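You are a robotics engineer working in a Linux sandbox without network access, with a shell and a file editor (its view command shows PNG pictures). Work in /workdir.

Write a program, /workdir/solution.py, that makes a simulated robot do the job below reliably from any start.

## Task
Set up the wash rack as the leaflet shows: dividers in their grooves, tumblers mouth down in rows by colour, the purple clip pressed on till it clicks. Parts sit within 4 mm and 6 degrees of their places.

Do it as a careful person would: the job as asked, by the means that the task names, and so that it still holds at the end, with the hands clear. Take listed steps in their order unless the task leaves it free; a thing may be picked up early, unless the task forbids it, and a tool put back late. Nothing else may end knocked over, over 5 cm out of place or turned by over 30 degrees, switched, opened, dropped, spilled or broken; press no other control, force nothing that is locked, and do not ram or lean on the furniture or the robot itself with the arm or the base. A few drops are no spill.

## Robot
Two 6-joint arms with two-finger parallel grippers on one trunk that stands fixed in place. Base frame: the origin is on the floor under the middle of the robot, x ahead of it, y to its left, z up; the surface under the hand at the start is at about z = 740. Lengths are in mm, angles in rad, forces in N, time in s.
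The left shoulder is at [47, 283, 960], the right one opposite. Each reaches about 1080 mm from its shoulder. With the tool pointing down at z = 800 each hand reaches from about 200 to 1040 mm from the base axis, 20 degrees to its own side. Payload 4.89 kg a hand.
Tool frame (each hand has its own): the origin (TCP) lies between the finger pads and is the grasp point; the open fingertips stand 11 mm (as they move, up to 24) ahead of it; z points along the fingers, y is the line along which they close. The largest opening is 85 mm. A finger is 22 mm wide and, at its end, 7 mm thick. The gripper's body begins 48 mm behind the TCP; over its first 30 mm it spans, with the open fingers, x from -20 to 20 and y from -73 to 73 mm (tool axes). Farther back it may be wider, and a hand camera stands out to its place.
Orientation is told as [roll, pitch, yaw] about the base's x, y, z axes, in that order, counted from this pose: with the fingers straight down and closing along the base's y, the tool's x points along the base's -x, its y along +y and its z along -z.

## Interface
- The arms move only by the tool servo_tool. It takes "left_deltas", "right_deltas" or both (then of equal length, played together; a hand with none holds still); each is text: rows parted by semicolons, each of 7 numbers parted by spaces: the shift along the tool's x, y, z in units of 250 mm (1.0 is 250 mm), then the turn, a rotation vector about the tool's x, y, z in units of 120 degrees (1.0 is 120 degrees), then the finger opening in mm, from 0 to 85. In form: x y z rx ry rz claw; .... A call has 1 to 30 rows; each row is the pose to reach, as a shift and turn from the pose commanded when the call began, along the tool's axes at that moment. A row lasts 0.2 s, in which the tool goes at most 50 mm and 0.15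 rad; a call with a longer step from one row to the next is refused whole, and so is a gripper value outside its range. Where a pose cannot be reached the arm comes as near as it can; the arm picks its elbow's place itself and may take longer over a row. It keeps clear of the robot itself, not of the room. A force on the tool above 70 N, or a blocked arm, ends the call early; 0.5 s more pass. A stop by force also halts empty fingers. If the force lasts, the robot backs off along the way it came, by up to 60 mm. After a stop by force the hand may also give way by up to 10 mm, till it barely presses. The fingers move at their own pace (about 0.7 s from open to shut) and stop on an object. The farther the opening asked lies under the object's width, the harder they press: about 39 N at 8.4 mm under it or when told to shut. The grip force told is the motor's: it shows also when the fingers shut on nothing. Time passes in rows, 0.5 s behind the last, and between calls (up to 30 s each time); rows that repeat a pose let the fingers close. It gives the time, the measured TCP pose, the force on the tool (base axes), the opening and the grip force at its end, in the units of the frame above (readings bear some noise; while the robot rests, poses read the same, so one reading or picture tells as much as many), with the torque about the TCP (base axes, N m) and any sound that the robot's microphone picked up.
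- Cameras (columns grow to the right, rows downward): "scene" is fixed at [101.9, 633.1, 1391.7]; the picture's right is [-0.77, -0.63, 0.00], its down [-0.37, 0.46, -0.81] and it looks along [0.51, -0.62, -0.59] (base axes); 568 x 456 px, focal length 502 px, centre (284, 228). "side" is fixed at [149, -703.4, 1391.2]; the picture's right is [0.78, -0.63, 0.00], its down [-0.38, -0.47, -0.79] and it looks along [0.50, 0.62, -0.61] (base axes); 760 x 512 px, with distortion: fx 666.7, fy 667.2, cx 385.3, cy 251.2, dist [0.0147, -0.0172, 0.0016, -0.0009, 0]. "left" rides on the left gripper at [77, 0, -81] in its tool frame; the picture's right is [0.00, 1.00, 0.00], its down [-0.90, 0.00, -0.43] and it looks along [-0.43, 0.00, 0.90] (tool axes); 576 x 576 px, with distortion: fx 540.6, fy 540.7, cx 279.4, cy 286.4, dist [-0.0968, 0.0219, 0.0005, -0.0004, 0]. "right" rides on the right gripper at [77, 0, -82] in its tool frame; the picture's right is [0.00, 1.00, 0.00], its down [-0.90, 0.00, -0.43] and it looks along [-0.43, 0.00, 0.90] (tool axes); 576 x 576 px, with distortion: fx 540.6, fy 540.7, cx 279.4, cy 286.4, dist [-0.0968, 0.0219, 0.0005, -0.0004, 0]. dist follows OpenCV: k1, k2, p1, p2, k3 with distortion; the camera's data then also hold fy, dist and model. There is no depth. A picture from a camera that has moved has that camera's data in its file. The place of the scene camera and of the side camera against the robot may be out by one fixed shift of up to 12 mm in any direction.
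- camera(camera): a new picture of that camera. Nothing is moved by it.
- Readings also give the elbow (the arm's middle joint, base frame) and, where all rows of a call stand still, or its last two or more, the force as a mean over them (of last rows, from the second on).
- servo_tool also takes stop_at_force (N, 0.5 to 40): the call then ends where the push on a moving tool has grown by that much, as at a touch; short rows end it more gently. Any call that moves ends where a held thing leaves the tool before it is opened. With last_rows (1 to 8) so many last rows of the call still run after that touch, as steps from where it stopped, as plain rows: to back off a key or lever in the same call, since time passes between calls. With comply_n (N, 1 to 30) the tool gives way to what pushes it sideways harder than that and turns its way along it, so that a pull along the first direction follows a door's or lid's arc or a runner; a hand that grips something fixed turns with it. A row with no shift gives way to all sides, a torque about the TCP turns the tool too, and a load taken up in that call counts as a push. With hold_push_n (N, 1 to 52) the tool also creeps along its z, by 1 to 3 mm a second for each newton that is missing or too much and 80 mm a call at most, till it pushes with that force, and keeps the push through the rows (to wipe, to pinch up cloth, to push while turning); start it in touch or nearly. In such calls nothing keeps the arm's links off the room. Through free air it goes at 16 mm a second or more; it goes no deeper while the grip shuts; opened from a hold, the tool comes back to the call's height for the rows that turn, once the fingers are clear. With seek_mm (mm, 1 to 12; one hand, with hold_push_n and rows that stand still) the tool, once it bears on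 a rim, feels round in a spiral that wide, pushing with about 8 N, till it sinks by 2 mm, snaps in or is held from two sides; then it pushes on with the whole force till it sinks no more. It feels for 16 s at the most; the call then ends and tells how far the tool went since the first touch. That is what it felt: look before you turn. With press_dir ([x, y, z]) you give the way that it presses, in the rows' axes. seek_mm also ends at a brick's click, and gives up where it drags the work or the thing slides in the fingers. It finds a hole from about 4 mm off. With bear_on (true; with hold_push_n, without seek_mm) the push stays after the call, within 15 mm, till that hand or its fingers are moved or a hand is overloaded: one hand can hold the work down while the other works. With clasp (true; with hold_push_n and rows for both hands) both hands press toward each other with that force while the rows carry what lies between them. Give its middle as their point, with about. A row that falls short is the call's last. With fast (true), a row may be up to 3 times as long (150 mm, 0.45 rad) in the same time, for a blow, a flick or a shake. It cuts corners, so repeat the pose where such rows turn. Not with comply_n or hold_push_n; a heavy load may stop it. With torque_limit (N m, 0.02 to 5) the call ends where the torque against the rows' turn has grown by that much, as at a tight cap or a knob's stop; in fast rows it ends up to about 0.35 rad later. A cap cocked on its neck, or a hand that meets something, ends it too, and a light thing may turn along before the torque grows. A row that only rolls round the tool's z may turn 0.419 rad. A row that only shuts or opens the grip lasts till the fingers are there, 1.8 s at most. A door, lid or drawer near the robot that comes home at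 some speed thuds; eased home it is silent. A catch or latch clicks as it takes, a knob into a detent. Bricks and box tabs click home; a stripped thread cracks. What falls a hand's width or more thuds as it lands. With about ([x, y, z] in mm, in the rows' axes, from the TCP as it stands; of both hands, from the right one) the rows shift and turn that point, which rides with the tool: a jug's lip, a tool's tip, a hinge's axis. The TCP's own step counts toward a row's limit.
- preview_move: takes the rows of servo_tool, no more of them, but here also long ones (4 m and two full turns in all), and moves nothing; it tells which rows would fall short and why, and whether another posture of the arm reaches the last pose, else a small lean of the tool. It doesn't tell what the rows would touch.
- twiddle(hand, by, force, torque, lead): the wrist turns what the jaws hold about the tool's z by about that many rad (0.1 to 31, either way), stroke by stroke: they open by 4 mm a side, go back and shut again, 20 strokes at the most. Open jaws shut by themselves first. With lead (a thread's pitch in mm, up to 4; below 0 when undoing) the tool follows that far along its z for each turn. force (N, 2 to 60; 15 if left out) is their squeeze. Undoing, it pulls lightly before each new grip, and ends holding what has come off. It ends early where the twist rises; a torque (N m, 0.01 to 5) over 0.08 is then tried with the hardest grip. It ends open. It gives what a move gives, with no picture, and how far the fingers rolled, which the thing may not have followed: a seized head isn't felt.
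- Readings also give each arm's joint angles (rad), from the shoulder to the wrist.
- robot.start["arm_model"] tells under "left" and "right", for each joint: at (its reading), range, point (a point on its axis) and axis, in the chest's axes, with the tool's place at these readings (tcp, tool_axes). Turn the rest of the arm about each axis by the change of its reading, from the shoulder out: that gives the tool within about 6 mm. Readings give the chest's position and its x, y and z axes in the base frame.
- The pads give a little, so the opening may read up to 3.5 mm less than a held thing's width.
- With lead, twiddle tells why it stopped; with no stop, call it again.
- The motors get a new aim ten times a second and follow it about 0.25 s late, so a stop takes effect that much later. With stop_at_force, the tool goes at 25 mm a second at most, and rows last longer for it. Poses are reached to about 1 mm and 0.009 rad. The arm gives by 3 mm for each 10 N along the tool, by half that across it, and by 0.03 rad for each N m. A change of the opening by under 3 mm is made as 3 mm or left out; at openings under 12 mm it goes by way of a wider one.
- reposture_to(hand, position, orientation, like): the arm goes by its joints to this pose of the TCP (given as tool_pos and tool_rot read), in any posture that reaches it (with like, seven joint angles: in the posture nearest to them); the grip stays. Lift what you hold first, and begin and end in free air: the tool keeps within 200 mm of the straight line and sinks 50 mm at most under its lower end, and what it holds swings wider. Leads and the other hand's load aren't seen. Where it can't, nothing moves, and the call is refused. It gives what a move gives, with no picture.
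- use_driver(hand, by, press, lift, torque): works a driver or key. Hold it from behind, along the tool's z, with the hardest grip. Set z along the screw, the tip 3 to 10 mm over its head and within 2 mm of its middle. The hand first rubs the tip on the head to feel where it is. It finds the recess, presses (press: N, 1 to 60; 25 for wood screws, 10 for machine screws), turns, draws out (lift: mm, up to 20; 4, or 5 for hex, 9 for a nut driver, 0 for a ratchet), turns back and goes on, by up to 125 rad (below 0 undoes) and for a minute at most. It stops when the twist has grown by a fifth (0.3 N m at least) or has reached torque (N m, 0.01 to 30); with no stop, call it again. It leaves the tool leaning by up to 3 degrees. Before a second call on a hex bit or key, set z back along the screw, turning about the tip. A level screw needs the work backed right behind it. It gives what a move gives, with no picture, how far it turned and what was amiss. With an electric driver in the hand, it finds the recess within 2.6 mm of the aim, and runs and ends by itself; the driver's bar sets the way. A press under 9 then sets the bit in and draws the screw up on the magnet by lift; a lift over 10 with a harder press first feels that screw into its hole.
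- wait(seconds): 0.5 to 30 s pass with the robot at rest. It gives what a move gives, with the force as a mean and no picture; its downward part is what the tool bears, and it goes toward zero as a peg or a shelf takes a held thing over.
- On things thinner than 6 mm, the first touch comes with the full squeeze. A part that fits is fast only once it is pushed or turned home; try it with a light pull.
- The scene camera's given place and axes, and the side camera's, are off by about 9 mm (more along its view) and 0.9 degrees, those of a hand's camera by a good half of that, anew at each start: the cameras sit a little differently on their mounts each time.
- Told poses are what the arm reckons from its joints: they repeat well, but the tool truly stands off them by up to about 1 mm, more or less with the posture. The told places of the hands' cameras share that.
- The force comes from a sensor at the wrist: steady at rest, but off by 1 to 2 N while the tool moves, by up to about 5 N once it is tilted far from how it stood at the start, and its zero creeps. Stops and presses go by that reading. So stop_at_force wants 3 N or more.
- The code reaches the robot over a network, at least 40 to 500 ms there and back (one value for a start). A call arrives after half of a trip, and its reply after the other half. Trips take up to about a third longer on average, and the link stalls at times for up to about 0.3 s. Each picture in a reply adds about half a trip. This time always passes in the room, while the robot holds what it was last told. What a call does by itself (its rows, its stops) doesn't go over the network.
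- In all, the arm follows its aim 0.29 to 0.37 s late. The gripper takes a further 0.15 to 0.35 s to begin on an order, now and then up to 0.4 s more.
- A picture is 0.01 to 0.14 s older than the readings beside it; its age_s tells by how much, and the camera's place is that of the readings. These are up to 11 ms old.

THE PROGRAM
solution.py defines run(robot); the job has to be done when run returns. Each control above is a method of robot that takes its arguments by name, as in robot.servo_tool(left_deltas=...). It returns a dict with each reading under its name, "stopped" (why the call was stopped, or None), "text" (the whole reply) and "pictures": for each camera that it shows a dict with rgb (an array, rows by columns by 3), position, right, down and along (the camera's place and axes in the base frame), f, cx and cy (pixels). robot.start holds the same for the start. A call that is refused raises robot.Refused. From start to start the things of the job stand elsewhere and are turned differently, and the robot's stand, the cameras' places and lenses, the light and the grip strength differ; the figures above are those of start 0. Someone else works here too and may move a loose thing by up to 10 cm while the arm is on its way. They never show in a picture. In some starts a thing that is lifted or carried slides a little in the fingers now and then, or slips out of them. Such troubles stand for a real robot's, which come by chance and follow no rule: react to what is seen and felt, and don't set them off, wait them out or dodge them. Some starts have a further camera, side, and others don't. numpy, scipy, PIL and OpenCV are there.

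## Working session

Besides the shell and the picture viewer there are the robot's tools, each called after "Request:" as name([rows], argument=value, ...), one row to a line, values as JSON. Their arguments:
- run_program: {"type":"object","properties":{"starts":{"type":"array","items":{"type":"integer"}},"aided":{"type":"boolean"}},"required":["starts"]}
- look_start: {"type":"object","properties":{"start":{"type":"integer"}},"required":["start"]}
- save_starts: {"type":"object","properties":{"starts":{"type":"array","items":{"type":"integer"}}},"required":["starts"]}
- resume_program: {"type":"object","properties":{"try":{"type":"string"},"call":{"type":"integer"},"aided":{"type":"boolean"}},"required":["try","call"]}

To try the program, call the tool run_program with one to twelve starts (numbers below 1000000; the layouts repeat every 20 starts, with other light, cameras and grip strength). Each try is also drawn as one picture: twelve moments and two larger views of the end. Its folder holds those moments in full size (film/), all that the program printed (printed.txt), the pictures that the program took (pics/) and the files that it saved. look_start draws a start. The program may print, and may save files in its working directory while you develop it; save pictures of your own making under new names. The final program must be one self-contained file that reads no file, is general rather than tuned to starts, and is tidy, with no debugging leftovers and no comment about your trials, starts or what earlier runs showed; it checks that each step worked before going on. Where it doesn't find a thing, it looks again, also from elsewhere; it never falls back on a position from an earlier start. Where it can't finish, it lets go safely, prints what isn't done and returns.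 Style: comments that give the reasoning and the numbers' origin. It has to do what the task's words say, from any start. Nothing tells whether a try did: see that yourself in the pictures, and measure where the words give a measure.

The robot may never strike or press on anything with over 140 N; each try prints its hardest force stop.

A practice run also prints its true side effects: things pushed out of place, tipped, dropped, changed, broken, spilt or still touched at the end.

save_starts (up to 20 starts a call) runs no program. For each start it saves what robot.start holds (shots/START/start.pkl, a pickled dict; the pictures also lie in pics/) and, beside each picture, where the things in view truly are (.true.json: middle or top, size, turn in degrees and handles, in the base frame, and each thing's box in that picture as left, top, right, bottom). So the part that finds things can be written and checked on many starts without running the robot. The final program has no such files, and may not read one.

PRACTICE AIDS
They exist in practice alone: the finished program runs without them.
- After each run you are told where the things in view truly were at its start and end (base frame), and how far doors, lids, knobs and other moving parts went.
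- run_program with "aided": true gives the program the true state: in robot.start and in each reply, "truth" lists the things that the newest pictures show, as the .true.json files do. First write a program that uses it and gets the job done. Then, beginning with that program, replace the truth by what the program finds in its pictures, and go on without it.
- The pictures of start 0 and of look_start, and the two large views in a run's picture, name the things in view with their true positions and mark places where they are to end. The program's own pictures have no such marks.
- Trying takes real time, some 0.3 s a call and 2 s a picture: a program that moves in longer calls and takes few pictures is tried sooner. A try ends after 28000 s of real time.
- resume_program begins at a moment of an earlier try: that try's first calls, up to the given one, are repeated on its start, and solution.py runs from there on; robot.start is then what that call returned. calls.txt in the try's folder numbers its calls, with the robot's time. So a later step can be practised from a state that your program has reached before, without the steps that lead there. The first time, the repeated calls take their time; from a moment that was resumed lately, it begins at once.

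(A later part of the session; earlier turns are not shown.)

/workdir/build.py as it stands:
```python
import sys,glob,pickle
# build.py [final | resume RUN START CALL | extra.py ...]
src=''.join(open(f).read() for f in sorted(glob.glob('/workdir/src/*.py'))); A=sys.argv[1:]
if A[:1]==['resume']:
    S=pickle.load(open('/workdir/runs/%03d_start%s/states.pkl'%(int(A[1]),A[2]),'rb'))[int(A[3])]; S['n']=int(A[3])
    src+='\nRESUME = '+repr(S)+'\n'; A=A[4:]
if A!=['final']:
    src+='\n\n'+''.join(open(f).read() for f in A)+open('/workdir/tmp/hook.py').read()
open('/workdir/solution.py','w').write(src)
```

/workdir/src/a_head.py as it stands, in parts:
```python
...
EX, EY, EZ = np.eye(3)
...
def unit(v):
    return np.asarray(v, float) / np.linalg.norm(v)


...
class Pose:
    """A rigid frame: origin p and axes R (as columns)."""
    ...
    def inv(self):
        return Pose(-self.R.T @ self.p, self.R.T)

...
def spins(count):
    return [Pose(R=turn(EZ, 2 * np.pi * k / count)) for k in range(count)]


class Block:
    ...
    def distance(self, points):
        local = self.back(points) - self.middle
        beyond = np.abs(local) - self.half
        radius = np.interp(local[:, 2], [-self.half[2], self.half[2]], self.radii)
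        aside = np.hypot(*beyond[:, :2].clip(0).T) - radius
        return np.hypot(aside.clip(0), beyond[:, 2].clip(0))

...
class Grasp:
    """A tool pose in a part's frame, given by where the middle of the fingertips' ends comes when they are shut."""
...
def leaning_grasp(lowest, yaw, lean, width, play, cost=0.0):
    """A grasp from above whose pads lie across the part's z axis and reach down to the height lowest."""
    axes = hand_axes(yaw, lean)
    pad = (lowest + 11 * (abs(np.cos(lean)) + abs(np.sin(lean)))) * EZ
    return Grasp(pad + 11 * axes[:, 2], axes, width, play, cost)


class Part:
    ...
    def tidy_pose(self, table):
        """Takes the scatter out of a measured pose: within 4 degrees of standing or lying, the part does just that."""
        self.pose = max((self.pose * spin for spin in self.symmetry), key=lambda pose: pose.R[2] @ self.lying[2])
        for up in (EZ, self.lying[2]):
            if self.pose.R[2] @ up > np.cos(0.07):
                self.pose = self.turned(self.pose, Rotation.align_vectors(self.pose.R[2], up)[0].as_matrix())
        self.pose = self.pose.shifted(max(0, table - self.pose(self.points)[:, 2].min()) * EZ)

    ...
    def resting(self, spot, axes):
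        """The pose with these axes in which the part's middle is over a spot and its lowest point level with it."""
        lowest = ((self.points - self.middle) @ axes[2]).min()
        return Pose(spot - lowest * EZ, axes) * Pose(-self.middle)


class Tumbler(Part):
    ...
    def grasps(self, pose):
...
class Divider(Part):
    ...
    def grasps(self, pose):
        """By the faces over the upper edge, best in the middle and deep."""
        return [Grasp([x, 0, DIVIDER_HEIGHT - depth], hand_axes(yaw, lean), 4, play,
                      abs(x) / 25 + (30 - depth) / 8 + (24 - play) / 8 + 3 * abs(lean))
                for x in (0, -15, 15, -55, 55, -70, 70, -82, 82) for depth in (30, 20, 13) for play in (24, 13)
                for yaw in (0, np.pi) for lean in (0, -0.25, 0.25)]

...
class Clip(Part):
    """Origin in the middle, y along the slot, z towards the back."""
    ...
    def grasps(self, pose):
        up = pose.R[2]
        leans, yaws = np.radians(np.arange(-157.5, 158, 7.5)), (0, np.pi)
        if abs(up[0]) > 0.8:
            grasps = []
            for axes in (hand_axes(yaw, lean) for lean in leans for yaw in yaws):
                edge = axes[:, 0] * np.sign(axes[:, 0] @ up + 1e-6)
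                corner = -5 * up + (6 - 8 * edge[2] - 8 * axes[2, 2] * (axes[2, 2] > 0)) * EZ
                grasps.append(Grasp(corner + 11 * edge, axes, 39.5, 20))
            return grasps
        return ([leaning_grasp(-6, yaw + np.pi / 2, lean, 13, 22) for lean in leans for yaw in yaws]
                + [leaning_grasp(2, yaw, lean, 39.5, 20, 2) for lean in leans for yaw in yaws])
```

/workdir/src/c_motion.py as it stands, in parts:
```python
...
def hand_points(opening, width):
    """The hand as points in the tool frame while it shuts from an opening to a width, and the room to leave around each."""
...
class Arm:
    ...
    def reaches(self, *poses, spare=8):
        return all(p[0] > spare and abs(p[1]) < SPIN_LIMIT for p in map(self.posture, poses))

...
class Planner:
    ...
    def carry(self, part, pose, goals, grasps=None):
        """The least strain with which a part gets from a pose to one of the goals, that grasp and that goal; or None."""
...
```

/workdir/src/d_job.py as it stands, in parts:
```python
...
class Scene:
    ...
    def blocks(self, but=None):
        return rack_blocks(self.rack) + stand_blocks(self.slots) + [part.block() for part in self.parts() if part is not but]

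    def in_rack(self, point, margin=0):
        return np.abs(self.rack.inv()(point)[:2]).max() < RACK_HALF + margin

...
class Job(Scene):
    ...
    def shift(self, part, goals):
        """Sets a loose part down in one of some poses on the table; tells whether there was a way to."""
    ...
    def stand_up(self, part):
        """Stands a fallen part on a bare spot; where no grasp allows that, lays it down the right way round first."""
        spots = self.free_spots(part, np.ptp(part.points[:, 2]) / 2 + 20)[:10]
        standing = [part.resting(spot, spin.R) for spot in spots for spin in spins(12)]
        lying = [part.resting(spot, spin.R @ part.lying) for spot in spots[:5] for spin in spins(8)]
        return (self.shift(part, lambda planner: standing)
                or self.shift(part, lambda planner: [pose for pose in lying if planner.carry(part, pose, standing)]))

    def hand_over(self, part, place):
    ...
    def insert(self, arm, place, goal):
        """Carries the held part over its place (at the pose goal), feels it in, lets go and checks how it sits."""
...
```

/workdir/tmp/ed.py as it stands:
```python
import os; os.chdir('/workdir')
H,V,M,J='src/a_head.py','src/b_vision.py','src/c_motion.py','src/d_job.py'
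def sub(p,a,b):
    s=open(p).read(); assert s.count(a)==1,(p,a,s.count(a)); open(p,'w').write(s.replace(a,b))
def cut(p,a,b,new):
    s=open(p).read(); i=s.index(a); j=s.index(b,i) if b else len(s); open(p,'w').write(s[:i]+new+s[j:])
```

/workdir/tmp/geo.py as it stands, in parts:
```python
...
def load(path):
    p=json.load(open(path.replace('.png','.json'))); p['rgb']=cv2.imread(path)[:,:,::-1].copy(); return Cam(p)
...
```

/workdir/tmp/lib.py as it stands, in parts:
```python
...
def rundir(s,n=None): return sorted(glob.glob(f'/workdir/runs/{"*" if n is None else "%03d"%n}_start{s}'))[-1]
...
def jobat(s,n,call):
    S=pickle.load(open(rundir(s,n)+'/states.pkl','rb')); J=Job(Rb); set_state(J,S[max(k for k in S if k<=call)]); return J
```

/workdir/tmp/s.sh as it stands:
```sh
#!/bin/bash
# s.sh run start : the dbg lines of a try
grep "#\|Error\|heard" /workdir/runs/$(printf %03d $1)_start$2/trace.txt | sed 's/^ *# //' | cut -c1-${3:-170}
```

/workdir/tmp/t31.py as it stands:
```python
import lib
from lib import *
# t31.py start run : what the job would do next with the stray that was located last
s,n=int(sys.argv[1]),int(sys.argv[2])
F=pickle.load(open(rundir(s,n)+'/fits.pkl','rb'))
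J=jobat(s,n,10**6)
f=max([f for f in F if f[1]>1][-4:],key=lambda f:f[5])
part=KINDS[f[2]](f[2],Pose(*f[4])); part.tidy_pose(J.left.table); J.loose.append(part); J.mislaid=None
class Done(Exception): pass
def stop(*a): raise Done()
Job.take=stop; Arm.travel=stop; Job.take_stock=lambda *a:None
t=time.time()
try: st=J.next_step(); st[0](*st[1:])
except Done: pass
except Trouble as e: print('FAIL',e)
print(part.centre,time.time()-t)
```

View /workdir/tmp/a.png

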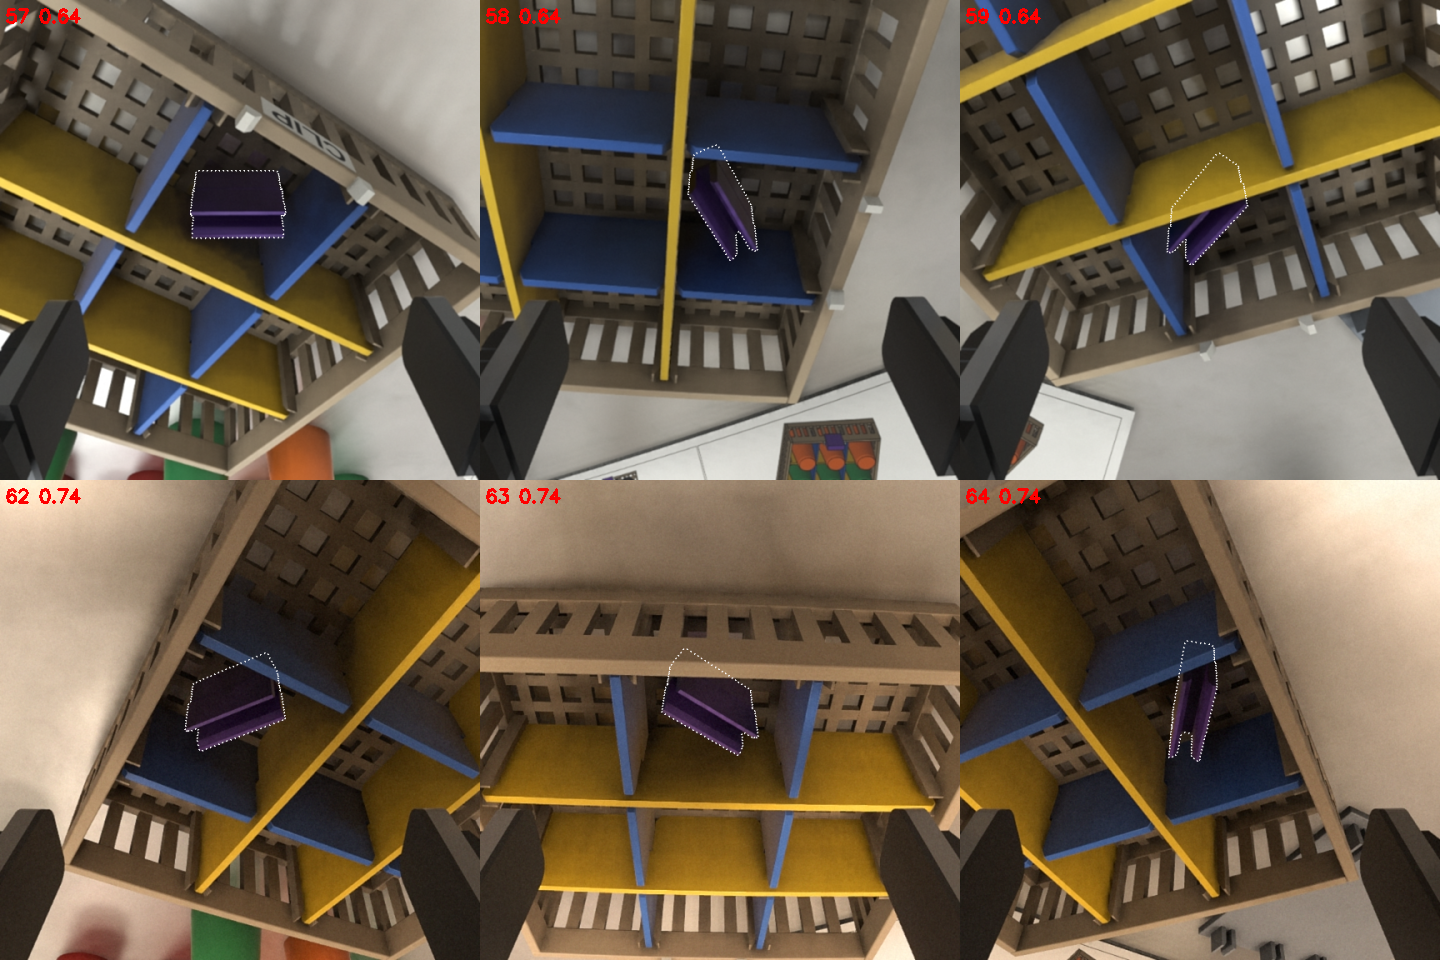

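```bash
cd /workdir && python - <<'E'
import sys; sys.path.insert(0,'/workdir/tmp')
from ed import *
sub(H,'''        return ([leaning_grasp(-6, yaw + np.pi / 2, lean, 13, 22) for lean in leans for yaw in yaws]
                + [leaning_grasp(2, yaw, lean, 39.5, 20, 2) for lean in leans for yaw in yaws])
''','''        top = unit(up * [0, 1, 1])
        pinch = top * ((self.points @ top).max() - 11)
        return ([leaning_grasp(-6, yaw + np.pi / 2, lean, 13, 22) for lean in leans for yaw in yaws]
                + [leaning_grasp(2, yaw, lean, 39.5, 20, 2) for lean in leans for yaw in yaws]
                + [Grasp(pinch, np.array([np.cross(top, y), y, -top]).T, 13, 9, 4) for y in (EX, -EX)])
''')
sub(J,'''        return (self.shift(part, lambda planner: standing)
                or self.shift(part, lambda planner: [pose for pose in lying if planner.carry(part, pose, standing)]))
''','''        as_it_is = [part.resting(spot, spin.R @ part.pose.R) for spot in spots[:3] for spin in spins(4)]
        return (self.shift(part, lambda planner: standing)
                or self.shift(part, lambda planner: [pose for pose in lying if planner.carry(part, pose, standing)])
                or self.in_rack(part.centre) and self.shift(part, lambda planner: as_it_is))
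''')
E
cd tmp; python t31.py 13 23; python t31.py 10 23; python - <<'E'
from lib import *
for s in (13,10):
    F=pickle.load(open(rundir(s,23)+'/fits.pkl','rb')); J=jobat(s,23,10**6)
    f=max([f for f in F if f[1]>1][-4:],key=lambda f:f[5]); part=Clip('purple',Pose(*f[4])); part.tidy_pose(J.left.table)
    print((J.rack.inv()*part.pose).p,(J.rack.inv()*part.pose).R[:,0])
    for g in part.grasps(part.pose)[-2:]:
        P=part.pose*g.pose; pts,pads=hand_points(g.opening,g.width)
        print(np.linalg.det(g.pose.R),[round((b.distance(P(pts))-pads).min(),1) for b in J.blocks()][:8], [round((b.distance(P(pts))-pads).min(),1) for b in J.blocks()][-4:],[a.reaches(P) for a in (J.left,J.right)])
E
```

```text
FAIL the purple clip cannot be taken where it lies
[736.05 -34.92 763.8 ] 5.321648597717285
   # shift purple 5.65 [-0.  0. -1.] [ 0.  0. -1.] [608.23  28.92 758.9 ] [ 0. -0. -1.]
[728.23  48.92 762.93] 5.348501920700073
[56.79 -5.95 23.98] [0.84 0.55 0.01]
0.9999999999999998 [np.float64(11.7), np.float64(66.2), np.float64(101.8), np.float64(54.0), np.float64(17.4), np.float64(10.6), np.float64(25.1), np.float64(183.6)] [np.float64(5.0), np.float64(16.0), np.float64(42.1), np.float64(0.0)] [True, True]
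0.9999999999999998 [np.float64(11.7), np.float64(66.2), np.float64(101.8), np.float64(54.0), np.float64(17.4), np.float64(10.6), np.float64(25.1), np.float64(183.6)] [np.float64(5.0), np.float64(16.0), np.float64(42.1), np.float64(0.0)] [True, True]
[-67.17  -1.11  23.56] [-0.82  0.57  0.  ]
1.0 [np.float64(112.9), np.float64(60.2), np.float64(10.7), np.float64(57.9), np.float64(111.6), np.float64(117.7), np.float64(24.8), np.float64(194.5)] [np.float64(9.7), np.float64(12.0), np.float64(4.9), np.float64(50.7)] [True, True]
1.0 [np.float64(112.9), np.float64(60.2), np.float64(10.7), np.float64(57.9), np.float64(111.6), np.float64(117.7), np.float64(24.8), np.float64(194.5)] [np.float64(9.7), np.float64(12.0), np.float64(4.9), np.float64(50.7)] [True, False]
```

```bash
cd /workdir && python - <<'E'
import sys; sys.path.insert(0,'/workdir/tmp')
from ed import *
sub(H,'''                + [Grasp(pinch, np.array([np.cross(top, y), y, -top]).T, 13, 9, 4) for y in (EX, -EX)])
''','''                + [Grasp(pinch + aside * np.cross(top, y), np.array([np.cross(top, y), y, -top]).T, 13, 9, 4)
                   for y in (EX, -EX) for aside in (0, -7, 7, -14, 14)])
''')
E
cd tmp; python t31.py 13 23; cd ..; for s in 3 12 19; do echo == $s; bash tmp/s.sh 23 $s | grep -E "TROUBLE|shift|push|locate" | cut -c1-150; done
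```

```text
FAIL the purple clip cannot be taken where it lies
[736.05 -34.92 763.8 ] 5.334156513214111
== 3
locate (array([570.48, 280.36, 746.3 ]), array([1.  , 0.  , 0.01]), array([-0.01, -0.01,  1.  ])) 0.9697542533081286
shift purple 6.63 [-0.42 -0.28 -0.87] [ 0.43 -0.75 -0.5 ] [570.48 280.36 757.96] [0. 0. 1.]
locate (array([570.48, 280.8 , 757.16]), array([-0., -0.,  1.]), array([ 0.5 , -0.87, -0.  ])) 0.9844020797227037
TROUBLE the purple clip was dropped for practice
locate (array([844.24, 112.15, 803.42]), array([-0.  ,  0.06,  1.  ]), array([ 0.8 ,  0.59, -0.  ])) 0.9037328094302554
159 445.9 servo l [844.7, 110.8, 842.8] [0.004, -0.002, -0.937] F [-7.9, 3.2, 35.2] gap 0.0 30.1 {'hold_push_n': 36, 'press_dir': [0.00199999866666693
TROUBLE the red tumbler was dropped for practice
locate (array([ 716.09, -280.43,  764.61]), array([-0.98, -0.17, -0.08]), array([-0.13, -0.14, -0.98])) 0.9125
locate (array([ 647.6 , -252.11,  783.29]), array([-0., -0.,  1.]), array([ 0.97,  0.26, -0.  ])) 1.0
shift red 0.08 [ 0.  0. -1.] [ 0.  0. -1.] [596.98 -35.61 739.96] [0. 0. 1.]
locate (array([597.49, -36.07, 782.96]), array([ 0., -0.,  1.]), array([-0.56, -0.83,  0.  ])) 0.98989898989899
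shift red 0.99 [ 0.05 -0.01 -1.  ] [ 0.09  0.05 -0.99] [576.09 156.7  768.62] [ 1.    0.   -0.08]
locate (array([578.43, 199.36, 764.38]), array([-0.84,  0.54, -0.07]), array([-0.54, -0.06, -0.84])) 0.9195979899497487
shift red 9.07 [ 0.   -0.46 -0.89] [ 0.    0.92 -0.38] [ 618.43 -340.64  739.96] [0. 0. 1.]
locate (array([ 618.43, -339.8 ,  783.09]), array([-0.,  0.,  1.]), array([ 0.7 ,  0.71, -0.  ])) 1.0
TROUBLE the orange tumbler was dropped for practice
locate (array([ 868.89, -120.34,  785.31]), array([ 0.01, -0.01, -1.  ]), array([-0.56,  0.83,  0.01])) 0.5189393939393939
shift orange 0.24 [ 0.  0. -1.] [ 0.  0. -1.] [ 696.7  -170.92  740.53] [0. 0. 1.]
locate (array([ 697.29, -171.8 ,  782.79]), array([-0., -0.,  1.]), array([ 0.99, -0.13, -0.  ])) 0.98989898989899
shift orange 5.0 [ 0.49  0.01 -0.87] [ 0.56  0.6  -0.57] [ 778.58 -350.65  769.19] [ 1.    0.   -0.08]
locate (array([ 805.53, -317.14,  764.41]), array([-0.88,  0.48, -0.06]), array([-0.38,  0.3 , -0.88])) 0.8618090452261307
shift orange 5.84 [-0.4  -0.4  -0.82] [ 0.87 -0.   -0.5 ] [ 625.53 -297.14  740.53] [0. 0. 1.]
locate (array([ 626.27, -297.17,  783.16]), array([ 0., -0.,  1.]), array([-0.38, -0.92,  0.  ])) 0.9922879177377892
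TROUBLE the orange tumbler slipped out of the hand
locate (array([ 614.22, -205.82,  764.52]), array([-0.53,  0.84, -0.07]), array([ 0.11, -0.84, -0.53])) 0.8244274809160306
shift orange 4.28 [ 0.76  0.07 -0.65] [ 0.    0.71 -0.71] [ 634.22 -105.82  740.53] [0. 0. 1.]
locate (array([ 633.93, -105.15,  783.19]), array([ 0., -0.,  1.]), array([ 0.64, -0.77,  0.  ])) 0.9823232323232324
== 12
locate (array([479.68, 260.9 , 746.65]), array([-1.,  0.,  0.]), array([-0.,  0., -1.])) 0.9711191335740073
shift purple 5.44 [ 0.29 -0.25 -0.92] [ 0.46  0.8  -0.38] [479.68 100.9  758.69] [0. 0. 1.]
locate (array([480.64, 102.08, 757.88]), array([-0., -0.,  1.]), array([ 0.5 ,  0.87, -0.  ])) 0.9398625429553265
TROUBLE the purple clip was dropped for practice
locate (array([510.67,  45.72, 746.9 ]), array([1., 0., 0.]), array([ 0.01, -0.  ,  1.  ])) 0.935251798561151
shift purple 3.84 [ 0.68  0.19 -0.71] [ 0.35  0.61 -0.71] [550.67 205.72 758.69] [0. 0. 1.]
locate (array([550.65, 205.56, 758.  ]), array([ 0., -0.,  1.]), array([0.5 , 0.87, 0.  ])) 0.9773123909249564
200 499.9 servo l [583.9, 10.3, 843.8] [0.003, 0.002, -1.964] F [-7.8, 5.1, 35.4] gap 0.0 17.8 {'hold_push_n': 36, 'press_dir': [-0.0, -0.0, 1.0]} ['h
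TROUBLE the green tumbler was dropped for practice
locate (array([ 813.44, -196.24,  782.87]), array([-0.,  0.,  1.]), array([ 1.  , -0.02, -0.  ])) 0.9924242424242424
TROUBLE the green tumbler slipped out of the hand
locate (array([ 651.86, -295.52,  764.7 ]), array([ 0.99, -0.13, -0.05]), array([-0.13, -0.06,  0.99])) 0.9037974683544304
shift green 4.83 [-0.04  0.54 -0.84] [ 0.86  0.11 -0.5 ] [ 551.86 -235.52  740.63] [0. 0. 1.]
TROUBLE the green tumbler slipped out of the hand
locate (array([ 664.18, -220.  ,  764.7 ]), array([-0.28,  0.96, -0.07]), array([ 0.96, -0.01, -0.28])) 0.9139240506329114
shift green 5.41 [ 0.02  0.57 -0.82] [ 0.87 -0.   -0.5 ] [ 664.18 -300.    740.63] [0. 0. 1.]
locate (array([ 665.12, -300.65,  782.94]), array([-0.,  0.,  1.]), array([ 0.81,  0.59, -0.  ])) 0.9570707070707071
TROUBLE the orange tumbler was dropped for practice
locate (array([ 804.6 , -227.51,  764.36]), array([-0.33, -0.94, -0.07]), array([ 0.66,  0.68, -0.33])) 0.8765743073047859
shift orange 0.21 [ 0.05 -0.05 -1.  ] [ 0.08  0.07 -0.99] [ 707.47 -287.51  769.29] [ 1.    0.   -0.08]
locate (array([ 665.93, -285.72,  764.27]), array([-0.2 , -0.98, -0.07]), array([ 0.01,  0.98, -0.2 ])) 0.8484848484848485
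shift orange 4.14 [ 0.76  0.01 -0.65] [ 0.35  0.61 -0.71] [ 585.93 -365.72  740.63] [0. 0. 1.]
locate (array([ 586.29, -366.01,  783.09]), array([0., 0., 1.]), array([-0.49,  0.87,  0.  ])) 0.9896103896103896
TROUBLE the orange tumbler slipped out of the hand
locate (array([ 624.33, -313.23,  783.07]), array([ 0., -0.,  1.]), array([-0.22, -0.98,  0.  ])) 1.0
== 19
locate (array([522.38, 210.03, 746.97]), array([1.  , 0.  , 0.01]), array([-0.01,  0.  ,  1.  ])) 0.9572192513368984
TROUBLE the blue divider slipped out of the hand
locate (array([734.27, 287.11, 771.63]), array([-0., -0.,  1.]), array([ 0.99,  0.15, -0.  ])) 0.9551282051282052
shift purple 7.73 [-0.38 -0.06 -0.92] [ 0.46  0.8  -0.38] [522.38  50.03 759.22] [0. 0. 1.]
locate (array([524.73,  52.94, 758.05]), array([ 0.01, -0.01,  1.  ]), array([0.49, 0.87, 0.01])) 0.940677966101695
TROUBLE the purple clip was dropped for practice
locate (array([628.62,   2.14, 746.95]), array([-1.  , -0.  ,  0.01]), array([ 0.01, -0.01, -1.  ])) 0.9369024856596558
shift purple 8.12 [ 0.62 -0.5  -0.61] [-0.   -0.79 -0.61] [588.62  62.14 748.02] [1. 0. 0.]
locate (array([588.29,  61.45, 747.09]), array([ 1.  , -0.01,  0.01]), array([-0.01,  0.01,  1.  ])) 0.9855072463768116
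shift purple 0.15 [-0.  0. -1.] [-0. -0. -1.] [548.29  21.45 748.02] [1. 0. 0.]
locate (array([548.35,  21.89, 746.89]), array([1.  , 0.  , 0.02]), array([-0.01,  0.01,  1.  ])) 0.9360568383658969
shift purple 9.18 [-0.27  0.27 -0.92] [ 0.46  0.8  -0.38] [528.35  81.89 759.22] [0. 0. 1.]
locate (array([529.57,  83.77, 758.05]), array([ 0., -0.,  1.]), array([0.5 , 0.87, 0.  ])) 0.9416809605488851
253 549.5 servo l [605.7, -150.1, 843.9] [0.002, 0.0, -1.26] F [-7.4, 6.9, 37.3] gap 0.0 21.5 {'hold_push_n': 36, 'press_dir': [-0.003999989333341865,
TROUBLE the red tumbler was dropped for practice
locate (array([ 596.05, -559.87,  764.79]), array([ 1.  ,  0.03, -0.08]), array([ 0.03, -0.08,  1.  ])) 0.9321608040201005
shift red 5.63 [-0.    0.57 -0.82] [ 0.75 -0.43 -0.5 ] [ 596.05 -559.87  741.22] [0. 0. 1.]
locate (array([ 596.55, -560.8 ,  782.98]), array([-0., -0.,  1.]), array([ 0.19, -0.98, -0.  ])) 0.98989898989899
TROUBLE the green tumbler slipped out of the hand
locate (array([ 879.73, -394.68,  783.5 ]), array([-0.,  0.,  1.]), array([ 0.9 ,  0.43, -0.  ])) 0.9873737373737373
TROUBLE the green tumbler slipped out of the hand
locate (array([ 879.55, -394.05,  783.25]), array([0., 0., 1.]), array([-0.07,  1.  ,  0.  ])) 0.9823232323232324
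TROUBLE the green tumbler slipped out of the hand
locate (array([ 699.73, -314.73,  783.47]), array([ 0., -0.,  1.]), array([-1.  ,  0.04,  0.  ])) 0.9318181818181818
TROUBLE the orange tumbler was dropped for practice
locate (array([ 729.04, -295.38,  764.61]), array([-0.93, -0.37, -0.06]), array([ 0.21, -0.31, -0.93])) 0.8447837150127226
shift orange 3.37 [ 0.33  0.3  -0.9 ] [ 0.38 -0.23 -0.9 ] [ 678.74 -365.07  769.65] [ 1.    0.   -0.08]
locate (array([ 711.15, -393.27,  764.31]), array([ 0.2 , -0.98, -0.07]), array([-0.69, -0.7 ,  0.2 ])) 0.8939393939393939
shift orange 6.29 [-0.32  0.33 -0.89] [ 0.8   0.46 -0.38] [ 751.15 -353.27  740.99] [0. 0. 1.]
locate (array([ 751.63, -351.88,  783.31]), array([0., 0., 1.]), array([-0.47,  0.88,  0.  ])) 0.9974747474747475
```

```bash
cd /workdir && python build.py
cat > tmp/acc.py <<'E'
# acc.py < text of run_program's "truly, at the end" lines: offsets of all parts from their places
import sys,re,numpy as np
for line in sys.stdin:
    it=[(m[1].strip(),np.array(m[2].split(','),float),float(m[3])) for m in re.finditer(r'([a-z ]+) middle \[([^\]]*)\], turned (-?[\d.]+)',line)]
    if not it: continue
    _,c,a=it[0]; r=np.radians(a); R=np.array([[np.cos(r),-np.sin(r)],[np.sin(r),np.cos(r)]]); worst={}
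    for n,p,t in it[1:]:
        q=(p-c)[:2]@R; g={'divider':[(35,0),(-35,0),(0,35),(0,-35)],'tumbler':[(x,y) for x in(-70,0,70) for y in(-70,0,70)],'rack clip':[(106,0),(-106,0),(0,106),(0,-106)]}[n]
        d=np.linalg.norm(np.array(g)-q,axis=1).min(); dz=p[2]-c[2]-{'divider':-3,'tumbler':15,'rack clip':28}[n]; dt=0 if n=='tumbler' else abs((t-a+45)%90-45)
        worst[n]=np.maximum(worst.get(n,0),[d,abs(dz),dt]).round(1)
    print(len(it)-1,worst)
E
```

```text
(no output)
```

Request:
run_program(starts=[48,49,50,51,52,53,54,55,56,57,58,59])

```text
start 48: the program ran to its end; ended at 1425 s after 668 calls; force stops 0; side effects: none; picture: runs/024_start48/film.png
truly, at the start (base frame, mm): 
truly, at the end (base frame, mm): 
Trouble: the rack was not found
Trouble: the rack was not found
Trouble: the rack was not found
Trouble: the rack was not found
Trouble: the rack was not found
Trouble: the purple clip slipped out of the hand
Trouble: the purple clip does not go in
Trouble: the rack was not found
Not done: purple clip, red tumbler, red tumbler, red tumbler, green tumbler, green tumbler, green tumbler, orange tumbler, orange tumbler, orange tumbler, the clip's click

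start 49: the program ran to its end; ended at 366 s after 180 calls; force stops 0; side effects: none; picture: runs/024_start49/film.png
truly, at the start (base frame, mm): 
truly, at the end (base frame, mm): 
Trouble: the purple clip slipped out of the hand
Trouble: the left hand was short of its goal
Trouble: the left hand was short of its goal
Trouble: the left hand was short of its goal
Trouble: the left hand was short of its goal
Trouble: the left hand was short of its goal
Not done: purple clip, red tumbler, red tumbler, red tumbler, green tumbler, green tumbler, green tumbler, orange tumbler, orange tumbler, orange tumbler, the clip's click

start 50: the program ran to its end; ended at 788 s after 369 calls; force stops 0; side effects: none; picture: runs/024_start50/film.png
truly, at the start (base frame, mm): 
truly, at the end (base frame, mm): wash rack middle [791.0, 26.0, 774.0], turned 69.0 degrees; divider middle [779.0, -7.0, 771.0], turned -21.0 degrees; divider middle [824.0, 13.0, 771.0], turned 69.0 degrees; divider middle [804.0, 58.0, 771.0], turned -21.0 degrees; divider middle [759.0, 38.0, 771.0], turned 69.0 degrees; tumbler middle [752.0, 117.0, 789.0], turned -24.0 degrees; tumbler middle [701.0, -15.0, 789.0], turned -116.0 degrees; tumbler middle [727.0, 51.0, 789.0], turned 14.0 degrees; tumbler middle [817.0, 92.0, 789.0], turned -18.0 degrees; tumbler middle [792.0, 26.0, 789.0], turned -83.0 degrees; tumbler middle [766.0, -41.0, 789.0], turned -130.0 degrees; tumbler middle [858.0, 0.0, 789.0], turned -164.0 degrees; tumbler middle [882.0, 67.0, 789.0], turned -67.0 degrees; tumbler middle [831.0, -66.0, 789.0], turned -97.0 degrees; rack clip middle [890.0, -13.0, 802.0], turned -111.0 degrees
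Trouble: the blue divider slipped out of the hand
The rack is set up.

start 51: the program ran to its end; ended at 676 s after 339 calls; force stops 0; side effects: none; picture: runs/024_start51/film.png
truly, at the start (base frame, mm): 
truly, at the end (base frame, mm): wash rack middle [729.0, 68.0, 774.0], turned 102.0 degrees; divider middle [736.0, 33.0, 771.0], turned 12.0 degrees; divider middle [695.0, 60.0, 771.0], turned -78.0 degrees; divider middle [722.0, 102.0, 771.0], turned 12.0 degrees; divider middle [764.0, 75.0, 771.0], turned -78.0 degrees; tumbler middle [646.0, 123.0, 789.0], turned -31.0 degrees; tumbler middle [661.0, 52.0, 789.0], turned -83.0 degrees; tumbler middle [675.0, -16.0, 789.0], turned -57.0 degrees; tumbler middle [730.0, 68.0, 789.0], turned -39.0 degrees; tumbler middle [744.0, -1.0, 789.0], turned -102.0 degrees; tumbler middle [715.0, 137.0, 789.0], turned 8.0 degrees; tumbler middle [814.0, 14.0, 789.0], turned -60.0 degrees; tumbler middle [783.0, 151.0, 789.0], turned -65.0 degrees; tumbler middle [798.0, 82.0, 789.0], turned -74.0 degrees; rack clip middle [833.0, 89.0, 802.0], turned -78.0 degrees
The rack is set up.

start 52: the program ran to its end; ended at 680 s after 347 calls; force stops 0; side effects: none; picture: runs/024_start52/film.png
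truly, at the start (base frame, mm): 
truly, at the end (base frame, mm): wash rack middle [681.0, -29.0, 774.0], turned -113.0 degrees; divider middle [695.0, 3.0, 771.0], turned -23.0 degrees; divider middle [649.0, -15.0, 771.0], turned -113.0 degrees; divider middle [668.0, -62.0, 771.0], turned -23.0 degrees; divider middle [714.0, -43.0, 771.0], turned -113.0 degrees; tumbler middle [719.0, -120.0, 789.0], turned 1.0 degrees; tumbler middle [774.0, 9.0, 789.0], turned -99.0 degrees; tumbler middle [745.0, -56.0, 789.0], turned -19.0 degrees; tumbler middle [655.0, -94.0, 789.0], turned -5.0 degrees; tumbler middle [682.0, -30.0, 789.0], turned -84.0 degrees; tumbler middle [709.0, 36.0, 789.0], turned -115.0 degrees; tumbler middle [591.0, -66.0, 789.0], turned -33.0 degrees; tumbler middle [644.0, 62.0, 789.0], turned -141.0 degrees; tumbler middle [618.0, -2.0, 789.0], turned -104.0 degrees; rack clip middle [584.0, 11.0, 802.0], turned 67.0 degrees
The rack is set up.

start 53: the program ran to its end; ended at 1102 s after 511 calls; force stops 0; side effects: none; picture: runs/024_start53/film.png
truly, at the start (base frame, mm): 
truly, at the end (base frame, mm): wash rack middle [703.0, -80.0, 774.0], turned 149.0 degrees; divider middle [734.0, -98.0, 771.0], turned 59.0 degrees; divider middle [685.0, -110.0, 771.0], turned -31.0 degrees; divider middle [673.0, -62.0, 771.0], turned 59.0 degrees; divider middle [721.0, -50.0, 771.0], turned -31.0 degrees; tumbler middle [668.0, -140.0, 789.0], turned -131.0 degrees; tumbler middle [727.0, -176.0, 789.0], turned 16.0 degrees; tumbler middle [607.0, -104.0, 789.0], turned -123.0 degrees; tumbler middle [644.0, -44.0, 789.0], turned -139.0 degrees; tumbler middle [763.0, -116.0, 789.0], turned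 -16.0 degrees; tumbler middle [704.0, -80.0, 789.0], turned -34.0 degrees; tumbler middle [738.0, -20.0, 789.0], turned -41.0 degrees; tumbler middle [679.0, 16.0, 789.0], turned -71.0 degrees; tumbler middle [799.0, -56.0, 789.0], turned -2.0 degrees; rack clip middle [757.0, 11.0, 802.0], turned 149.0 degrees
Trouble: the red tumbler slipped out of the hand
Trouble: the red tumbler slipped out of the hand
The rack is set up.

start 54: the program ran to its end; ended at 685 s after 317 calls; force stops 0; side effects: none; picture: runs/024_start54/film.png
truly, at the start (base frame, mm): 
truly, at the end (base frame, mm): wash rack middle [674.0, 97.0, 774.0], turned -161.0 degrees; divider middle [707.0, 108.0, 771.0], turned -71.0 degrees; divider middle [662.0, 130.0, 771.0], turned 18.0 degrees; divider middle [640.0, 86.0, 771.0], turned -71.0 degrees; divider middle [685.0, 64.0, 771.0], turned 18.0 degrees; tumbler middle [695.0, 31.0, 789.0], turned -83.0 degrees; tumbler middle [629.0, 8.0, 789.0], turned -109.0 degrees; tumbler middle [763.0, 53.0, 789.0], turned -75.0 degrees; tumbler middle [607.0, 74.0, 789.0], turned -77.0 degrees; tumbler middle [740.0, 119.0, 789.0], turned -107.0 degrees; tumbler middle [674.0, 98.0, 789.0], turned -31.0 degrees; tumbler middle [717.0, 187.0, 789.0], turned 23.0 degrees; tumbler middle [651.0, 163.0, 789.0], turned -10.0 degrees; tumbler middle [584.0, 142.0, 789.0], turned -55.0 degrees; rack clip middle [640.0, 197.0, 802.0], turned -162.0 degrees
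The rack is set up.

start 55: the program ran to its end; ended at 671 s after 334 calls; force stops 0; side effects: none; picture: runs/024_start55/film.png
truly, at the start (base frame, mm): 
truly, at the end (base frame, mm): wash rack middle [647.0, -86.0, 774.0], turned -104.0 degrees; divider middle [656.0, -52.0, 771.0], turned -14.0 degrees; divider middle [613.0, -78.0, 771.0], turned -103.0 degrees; divider middle [639.0, -120.0, 771.0], turned -14.0 degrees; divider middle [682.0, -95.0, 771.0], turned -104.0 degrees; tumbler middle [732.0, -34.0, 789.0], turned -79.0 degrees; tumbler middle [699.0, -170.0, 789.0], turned -39.0 degrees; tumbler middle [716.0, -103.0, 789.0], turned -82.0 degrees; tumbler middle [648.0, -86.0, 789.0], turned -56.0 degrees; tumbler middle [665.0, -19.0, 789.0], turned -123.0 degrees; tumbler middle [631.0, -154.0, 789.0], turned 29.0 degrees; tumbler middle [579.0, -70.0, 789.0], turned -74.0 degrees; tumbler middle [563.0, -138.0, 789.0], turned -137.0 degrees; tumbler middle [596.0, -1.0, 789.0], turned -71.0 degrees; rack clip middle [544.0, -62.0, 802.0], turned -104.0 degrees
The rack is set up.

start 56: the program ran to its end; ended at 630 s after 340 calls; force stops 0; side effects: none; picture: runs/024_start56/film.png
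truly, at the start (base frame, mm): 
truly, at the end (base frame, mm): wash rack middle [692.0, 152.0, 774.0], turned 5.0 degrees; divider middle [657.0, 150.0, 771.0], turned -85.0 degrees; divider middle [689.0, 187.0, 771.0], turned 5.0 degrees; divider middle [727.0, 156.0, 771.0], turned -86.0 degrees; divider middle [695.0, 118.0, 771.0], turned 5.0 degrees; tumbler middle [757.0, 228.0, 789.0], turned -63.0 degrees; tumbler middle [617.0, 216.0, 789.0], turned -81.0 degrees; tumbler middle [687.0, 223.0, 789.0], turned -63.0 degrees; tumbler middle [692.0, 153.0, 789.0], turned -71.0 degrees; tumbler middle [624.0, 147.0, 789.0], turned -104.0 degrees; tumbler middle [762.0, 159.0, 789.0], turned -64.0 degrees; tumbler middle [768.0, 89.0, 789.0], turned -29.0 degrees; tumbler middle [698.0, 83.0, 789.0], turned -36.0 degrees; tumbler middle [627.0, 78.0, 789.0], turned -6.0 degrees; rack clip middle [700.0, 47.0, 802.0], turned -175.0 degrees
The rack is set up.

start 57: the program ran to its end; ended at 717 s after 336 calls; force stops 0; side effects: none; picture: runs/024_start57/film.png
truly, at the start (base frame, mm): 
truly, at the end (base frame, mm): wash rack middle [718.0, -48.0, 774.0], turned 155.0 degrees; divider middle [750.0, -63.0, 771.0], turned -115.0 degrees; divider middle [733.0, -17.0, 771.0], turned -25.0 degrees; divider middle [687.0, -33.0, 771.0], turned -115.0 degrees; divider middle [704.0, -80.0, 771.0], turned -25.0 degrees; tumbler middle [689.0, -111.0, 789.0], turned -93.0 degrees; tumbler middle [626.0, -82.0, 789.0], turned -112.0 degrees; tumbler middle [752.0, -142.0, 789.0], turned -87.0 degrees; tumbler middle [718.0, -48.0, 789.0], turned -80.0 degrees; tumbler middle [782.0, -77.0, 789.0], turned -25.0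 degrees; tumbler middle [655.0, -19.0, 789.0], turned -86.0 degrees; tumbler middle [811.0, -13.0, 789.0], turned -21.0 degrees; tumbler middle [684.0, 45.0, 789.0], turned -112.0 degrees; tumbler middle [748.0, 16.0, 789.0], turned -6.0 degrees; rack clip middle [763.0, 48.0, 802.0], turned 155.0 degrees
The rack is set up.

start 58: the program ran to its end; ended at 800 s after 395 calls; force stops 0; side effects: none; picture: runs/024_start58/film.png
truly, at the start (base frame, mm): 
truly, at the end (base frame, mm): wash rack middle [660.0, 9.0, 774.0], turned 89.0 degrees; divider middle [661.0, -26.0, 771.0], turned -1.0 degrees; divider middle [626.0, 9.0, 771.0], turned -91.0 degrees; divider middle [661.0, 44.0, 771.0], turned -1.0 degrees; divider middle [696.0, 8.0, 771.0], turned -91.0 degrees; tumbler middle [591.0, 10.0, 789.0], turned -81.0 degrees; tumbler middle [591.0, -60.0, 789.0], turned -73.0 degrees; tumbler middle [592.0, 81.0, 789.0], turned 10.0 degrees; tumbler middle [660.0, 11.0, 789.0], turned -78.0 degrees; tumbler middle [660.0, 80.0, 789.0], turned -40.0 degrees; tumbler middle [660.0, -61.0, 789.0], turned -77.0 degrees; tumbler middle [730.0, 9.0, 789.0], turned -75.0 degrees; tumbler middle [731.0, -62.0, 789.0], turned -72.0 degrees; tumbler middle [731.0, 79.0, 789.0], turned -38.0 degrees; rack clip middle [766.0, 8.0, 802.0], turned -91.0 degrees
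Trouble: the green tumbler slipped out of the hand
Trouble: the orange tumbler slipped out of the hand
The rack is set up.

start 59: the program ran to its end; ended at 676 s after 354 calls; force stops 0; side effects: none; picture: runs/024_start59/film.png
truly, at the start (base frame, mm): 
truly, at the end (base frame, mm): wash rack middle [707.0, -118.0, 774.0], turned -72.0 degrees; divider middle [696.0, -85.0, 771.0], turned 18.0 degrees; divider middle [673.0, -129.0, 771.0], turned -72.0 degrees; divider middle [718.0, -151.0, 771.0], turned 18.0 degrees; divider middle [740.0, -108.0, 771.0], turned -72.0 degrees; tumbler middle [774.0, -96.0, 789.0], turned -25.0 degrees; tumbler middle [795.0, -164.0, 789.0], turned -119.0 degrees; tumbler middle [752.0, -30.0, 789.0], turned -53.0 degrees; tumbler middle [728.0, -185.0, 789.0], turned -144.0 degrees; tumbler middle [685.0, -52.0, 789.0], turned -80.0 degrees; tumbler middle [706.0, -118.0, 789.0], turned -36.0 degrees; tumbler middle [661.0, -206.0, 789.0], turned -73.0 degrees; tumbler middle [641.0, -140.0, 789.0], turned -54.0 degrees; tumbler middle [618.0, -72.0, 789.0], turned -26.0 degrees; rack clip middle [606.0, -150.0, 802.0], turned 108.0 degrees
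Trouble: the red tumbler is not where it was
The rack is set up.
```

```bash
cd /workdir; grep -h "# peak" runs/024_*/trace.txt | cut -c20-45 | tr '\n' ' '; echo; bash tmp/s.sh 24 48 140 | head -64
```

```text
t  234744 kB\n'] t  235712 kB\n'] t  234392 kB\n'] t  235068 kB\n'] t  234596 kB\n'] t  234784 kB\n'] t  234768 kB\n'] t  233908 kB\n'] t  235276 kB\n'] t  233656 kB\n'] t  235548 kB\n'] t  235172 kB\n'] 
rack [722.77  99.45 738.84] 0.86
cal left [ -3.38   2.71 -13.21   1.11   5.74  -0.14] [723.88 100.98 735.48]
nubs [ 1.85 -0.5   0.05  0.23]
cal right [ 8.2   5.95 -5.28 -3.77  0.41 -7.55] [723.64 103.06 738.6 ]
stock [('red', [576.0, -365.0], 1.0), ('red', [575.0, -244.0], 1.0), ('red', [675.0, -248.0], 1.0), ('green', [710.0, -122.0], 1.0), ('green
stock [('blue', [758.0, 321.0], 1.0), ('blue', [767.0, 421.0], 0.7), ('yellow', [753.0, 271.0], 1.0), ('yellow', [763.0, 371.0], 0.99), ('ye
stock [('blue', [758.0, 321.0], 0.98), ('blue', [767.0, 422.0], 0.97), ('yellow', [763.0, 372.0], 1.0), ('yellow', [754.0, 271.0], 0.99)] 0
hunt purple [663.64 383.06 738.6 ] [array([553., 273., 769.])]
locate (array([560.83, 269.27, 745.54]), array([1.  , 0.01, 0.02]), array([-0.02,  0.01,  1.  ])) 0.9715909090909091
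plan blue 0.22 left [ 0.  0. -1.] [ 0.  0. -1.] [ 0.    0.   46.16] 28
aim [ 1.22 -0.46  0.22] 0.88
rack 0 [0. 0. 0.] 6.24 0.0
rack 130 [ 0.21 -0.87  0.  ] 6.12 0.5
rack 130 [ 0.1  -0.95  0.  ] 6.15 0.6
seat (0, 0, 0) [-0.09 -0.62  0.02]
rack 130 [0.13 3.21 0.  ] 6.18 0.28
rack 130 [-0.1  -0.06  0.  ] 6.08 0.48
rack 130 [-0.28  2.93  0.  ] 6.2 0.27
rack 130 [-0.15 -1.11  0.  ] 6.27 0.43
rack 130 [0.05 0.07 0.  ] 6.01 0.36
rack 130 [ 1.12 -2.91  0.  ] 7.15 0.3
TROUBLE the rack was not found
stock [('blue', [758.0, 322.0], 0.98), ('yellow', [763.0, 372.0], 0.98), ('yellow', [755.0, 271.0], 0.98)] 0
plan blue 0.38 left [ 0.  0. -1.] [ 0.  0. -1.] [ 0.    0.   46.16] 28
aim [0.26 0.13 0.25] 0.83
rack 0 [0. 0. 0.] 6.15 0.0
rack 130 [0.12 0.2  0.  ] 5.99 0.46
rack 130 [-0.2   0.08  0.  ] 6.06 0.58
rack 130 [0.3  0.19 0.  ] 5.95 0.47
rack 130 [-0.33 -1.38  0.  ] 6.18 0.55
rack 130 [0.21 0.35 0.  ] 6.05 0.49
rack 130 [-0.03  0.27  0.  ] 6.01 0.44
TROUBLE the rack was not found
hunt blue [758.8  321.5  735.48] [array([748., 323., 765.])]
locate (array([758.94, 321.47, 768.98]), array([-0.,  0.,  1.]), array([ 1.  , -0.09, -0.  ])) 0.934981684981685
plan blue 0.3 left [ 0. -0. -1.] [ 0.  0. -1.] [ 0.    0.   46.16] 28
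aim [-0.1   0.28  0.28] 0.83
rack 0 [0. 0. 0.] 6.15 0.0
rack 130 [0.2  0.11 0.  ] 6.0 0.52
rack 130 [-0.42 -0.29  0.  ] 6.08 0.6
seat (0, 0, 0) [ 0.36 -0.13  1.09]
rack 130 [0.7  0.38 0.  ] 5.86 0.32
rack 130 [0.12 0.34 0.  ] 6.04 0.48
rack 130 [0.66 0.58 0.  ] 5.89 0.3
rack 130 [ 0.17 -1.3   0.  ] 6.19 0.39
rack 130 [-0.06  0.17  0.  ] 6.51 0.46
rack 130 [0.64 0.5  0.  ] 5.92 0.24
TROUBLE the rack was not found
stock [('yellow', [755.0, 271.0], 0.99), ('yellow', [763.0, 372.0], 0.98)] 0
plan yellow 0.29 left [ 0.  0. -1.] [ 0.  0. -1.] [ 0.    0.   46.16] 28
aim [ 1.11 -0.73  0.03] 0.98
rack 0 [-0.38  0.1   0.  ] 6.23 0.24
rack 130 [0.9  0.48 0.  ] 5.91 0.55
rack 130 [0.19 0.5  0.  ] 6.04 0.59
rack 130 [0.71 0.62 0.  ] 5.88 0.58
rack 130 [ 0.23 -1.46  0.  ] 6.2 0.57
rack 130 [0.34 0.74 0.  ] 6.09 0.61
seat (0, 0, 0) [-0.17 -0.73 50.53]
seat (2.5, 0, 0) [ 0.39 -2.09 -0.17]
rack 130 [ 0.17 -0.14  0.  ] 5.8 0.33
rack 130 [-0.15 -0.1   0.  ] 6.03 0.54
rack 130 [0.16 0.05 0.  ] 5.75 0.36
rack 130 [-0.16 -2.03  0.  ] 6.21 0.35
rack 130 [ 0.13 -0.2   0.  ] 6.07 0.39
```

```bash
cd /workdir && sed -n '/clip slipped/,$p' runs/024_start49/trace.txt | cut -c1-260 | head -40; grep -B8 "clip slipped" runs/024_start49/trace.txt | cut -c1-220
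```

```text
   # TROUBLE the purple clip slipped out of the hand
   = STATE 151
152 313.5 servo l [516.2, -7.8, 1063.8] [-0.005, 0.0, -0.538] F [-0.4, -0.1, -0.9] gap 85.1 0.1  
153 PIC 39 left
   # hunt purple [616.7  -68.   739.51] [array([ 591., -115.,  770.])]
154 317.1 servo l [596.0, -86.6, 871.2] [0.003, -0.194, -1.711] F [-0.7, 0.2, -0.3] gap 85.1 0.1  
155 PIC 40 left
156 320.7 servo l [566.9, -98.7, 872.0] [-0.002, -0.202, -0.613] F [0.4, 0.2, -0.8] gap 85.1 0.1  
157 PIC 41 left
158 324.5 servo l [565.7, -128.3, 871.4] [0.007, -0.199, 0.492] F [-0.9, 0.3, -0.1] gap 85.1 0.1  
159 PIC 42 left
   # locate (array([ 599.31, -124.59,  746.78]), array([ 1.  , -0.01, -0.01]), array([-0.01, -0.  ,  1.  ])) 0.8187022900763359
   # shift purple 6.54 [ 0.55  0.67 -0.5 ] [ 0.43 -0.25 -0.87] [ 579.31 -184.59  759.01] [0. 0. 1.]
160 331.9 servo l [583.5, -143.7, 860.4] [0.01, 1.047, -2.253] F [-1.2, -0.3, -0.4] gap 59.1 0.1  
161 333.4 servo l [583.6, -143.5, 822.2] [0.01, 1.047, -2.253] F [-1.3, 0.3, 0.0] gap 59.1 0.5  
162 PIC 43 left
   # aim [ 0.04  0.04 -0.37] 0.7
163 335.0 servo l [584.1, -145.2, 811.9] [0.009, 1.016, -2.271] F [-3.7, 3.6, 21.3] gap 59.6 1.0  
164 336.3 servo l [584.2, -145.6, 811.7] [0.011, 1.019, -2.269] F [-5.4, 6.6, 43.1] gap 59.6 0.8  
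   # TROUBLE the left hand was short of its goal
   = STATE 164
   # shift purple 16.44 [ 0.56  0.66 -0.5 ] [ 0.43 -0.25 -0.87] [ 579.35 -184.55  759.01] [0. 0. 1.]
165 339.2 servo l [583.3, -141.3, 814.5] [0.0, 1.072, -2.264] F [-5.0, 4.9, 26.5] gap 59.1 0.1  
166 340.5 servo l [583.5, -142.5, 814.7] [-0.019, 1.067, -2.279] F [-3.0, 2.5, 9.9] gap 59.1 0.1  
   # TROUBLE the left hand was short of its goal
   = STATE 166
   # shift purple 26.44 [ 0.56  0.66 -0.5 ] [ 0.43 -0.25 -0.87] [ 579.35 -184.55  759.01] [0. 0. 1.]
167 343.2 servo l [583.2, -142.2, 818.1] [0.002, 1.065, -2.269] F [-1.4, 0.3, -0.2] gap 59.1 0.0  
168 PIC 44 left
   # aim [ 0.06 -0.02  0.01] 0.64
169 344.8 servo l [583.4, -145.4, 811.9] [0.002, 1.012, -2.27] F [-6.2, 4.7, 22.5] gap 59.1 0.0  
170 346.1 servo l [584.2, -144.7, 811.5] [0.014, 1.018, -2.272] F [-7.7, 7.8, 44.2] gap 59.1 0.1  
   # TROUBLE the left hand was short of its goal
   = STATE 170
   # shift purple 36.47 [ 0.56  0.66 -0.5 ] [ 0.43 -0.25 -0.87] [ 579.41 -184.57  759.01] [0. 0. 1.]
171 348.9 servo l [583.8, -141.8, 814.0] [0.005, 1.072, -2.257] F [-4.1, 4.9, 27.1] gap 59.1 0.1  
172 350.3 servo l [584.1, -141.8, 814.5] [-0.021, 1.07, -2.278] F [-2.4, 1.4, 7.9] gap 59.1 0.0  
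   # TROUBLE the left hand was short of its goal
   = STATE 172
   # shift purple 46.47 [ 0.56  0.66 -0.5 ] [ 0.43 -0.25 -0.87] [ 579.41 -184.57  759.01] [0. 0. 1.]
   # aim [-0.08  0.01  0.03] 0.99
145 298.3 servo l [556.2, 24.9, 816.6] [0.0, 0.002, -0.541] F [-0.5, 0.0, 0.0] gap 35.3 0.1  
146 299.8 servo l [556.4, 26.1, 815.8] [-0.002, -0.007, -0.534] F [-0.9, -0.2, -0.1] gap 35.3 0.1  
147 301.1 servo l [556.2, 24.9, 815.5] [0.002, 0.003, -0.536] F [-0.8, -0.2, -0.3] gap 35.3 0.1  
148 303.8 servo l [556.4, 25.0, 776.1] [0.0, 0.002, -0.536] F [-0.8, -0.4, 0.3] gap 35.3 0.2 {'stop_at_force': 5} 
149 305.9 servo l [556.4, 25.0, 776.0] [0.0, 0.002, -0.536] F [-1.0, -0.3, 0.0] gap 13.7 42.7  
150 308.9 servo l [555.9, 25.2, 881.7] [0.0, 0.002, -0.536] F [-0.9, 0.1, -1.3] gap 13.7 42.7  
151 311.0 servo l [616.7, -68.0, 881.8] [0.005, 0.003, -1.325] F [-0.8, 0.4, -0.4] gap 0.0 31.4  ['heard: thud', 'stopped in row 7 (left hand): the held thing left the tool; the commanded pose is now the measured one']
   # TROUBLE the purple clip slipped out of the hand
```

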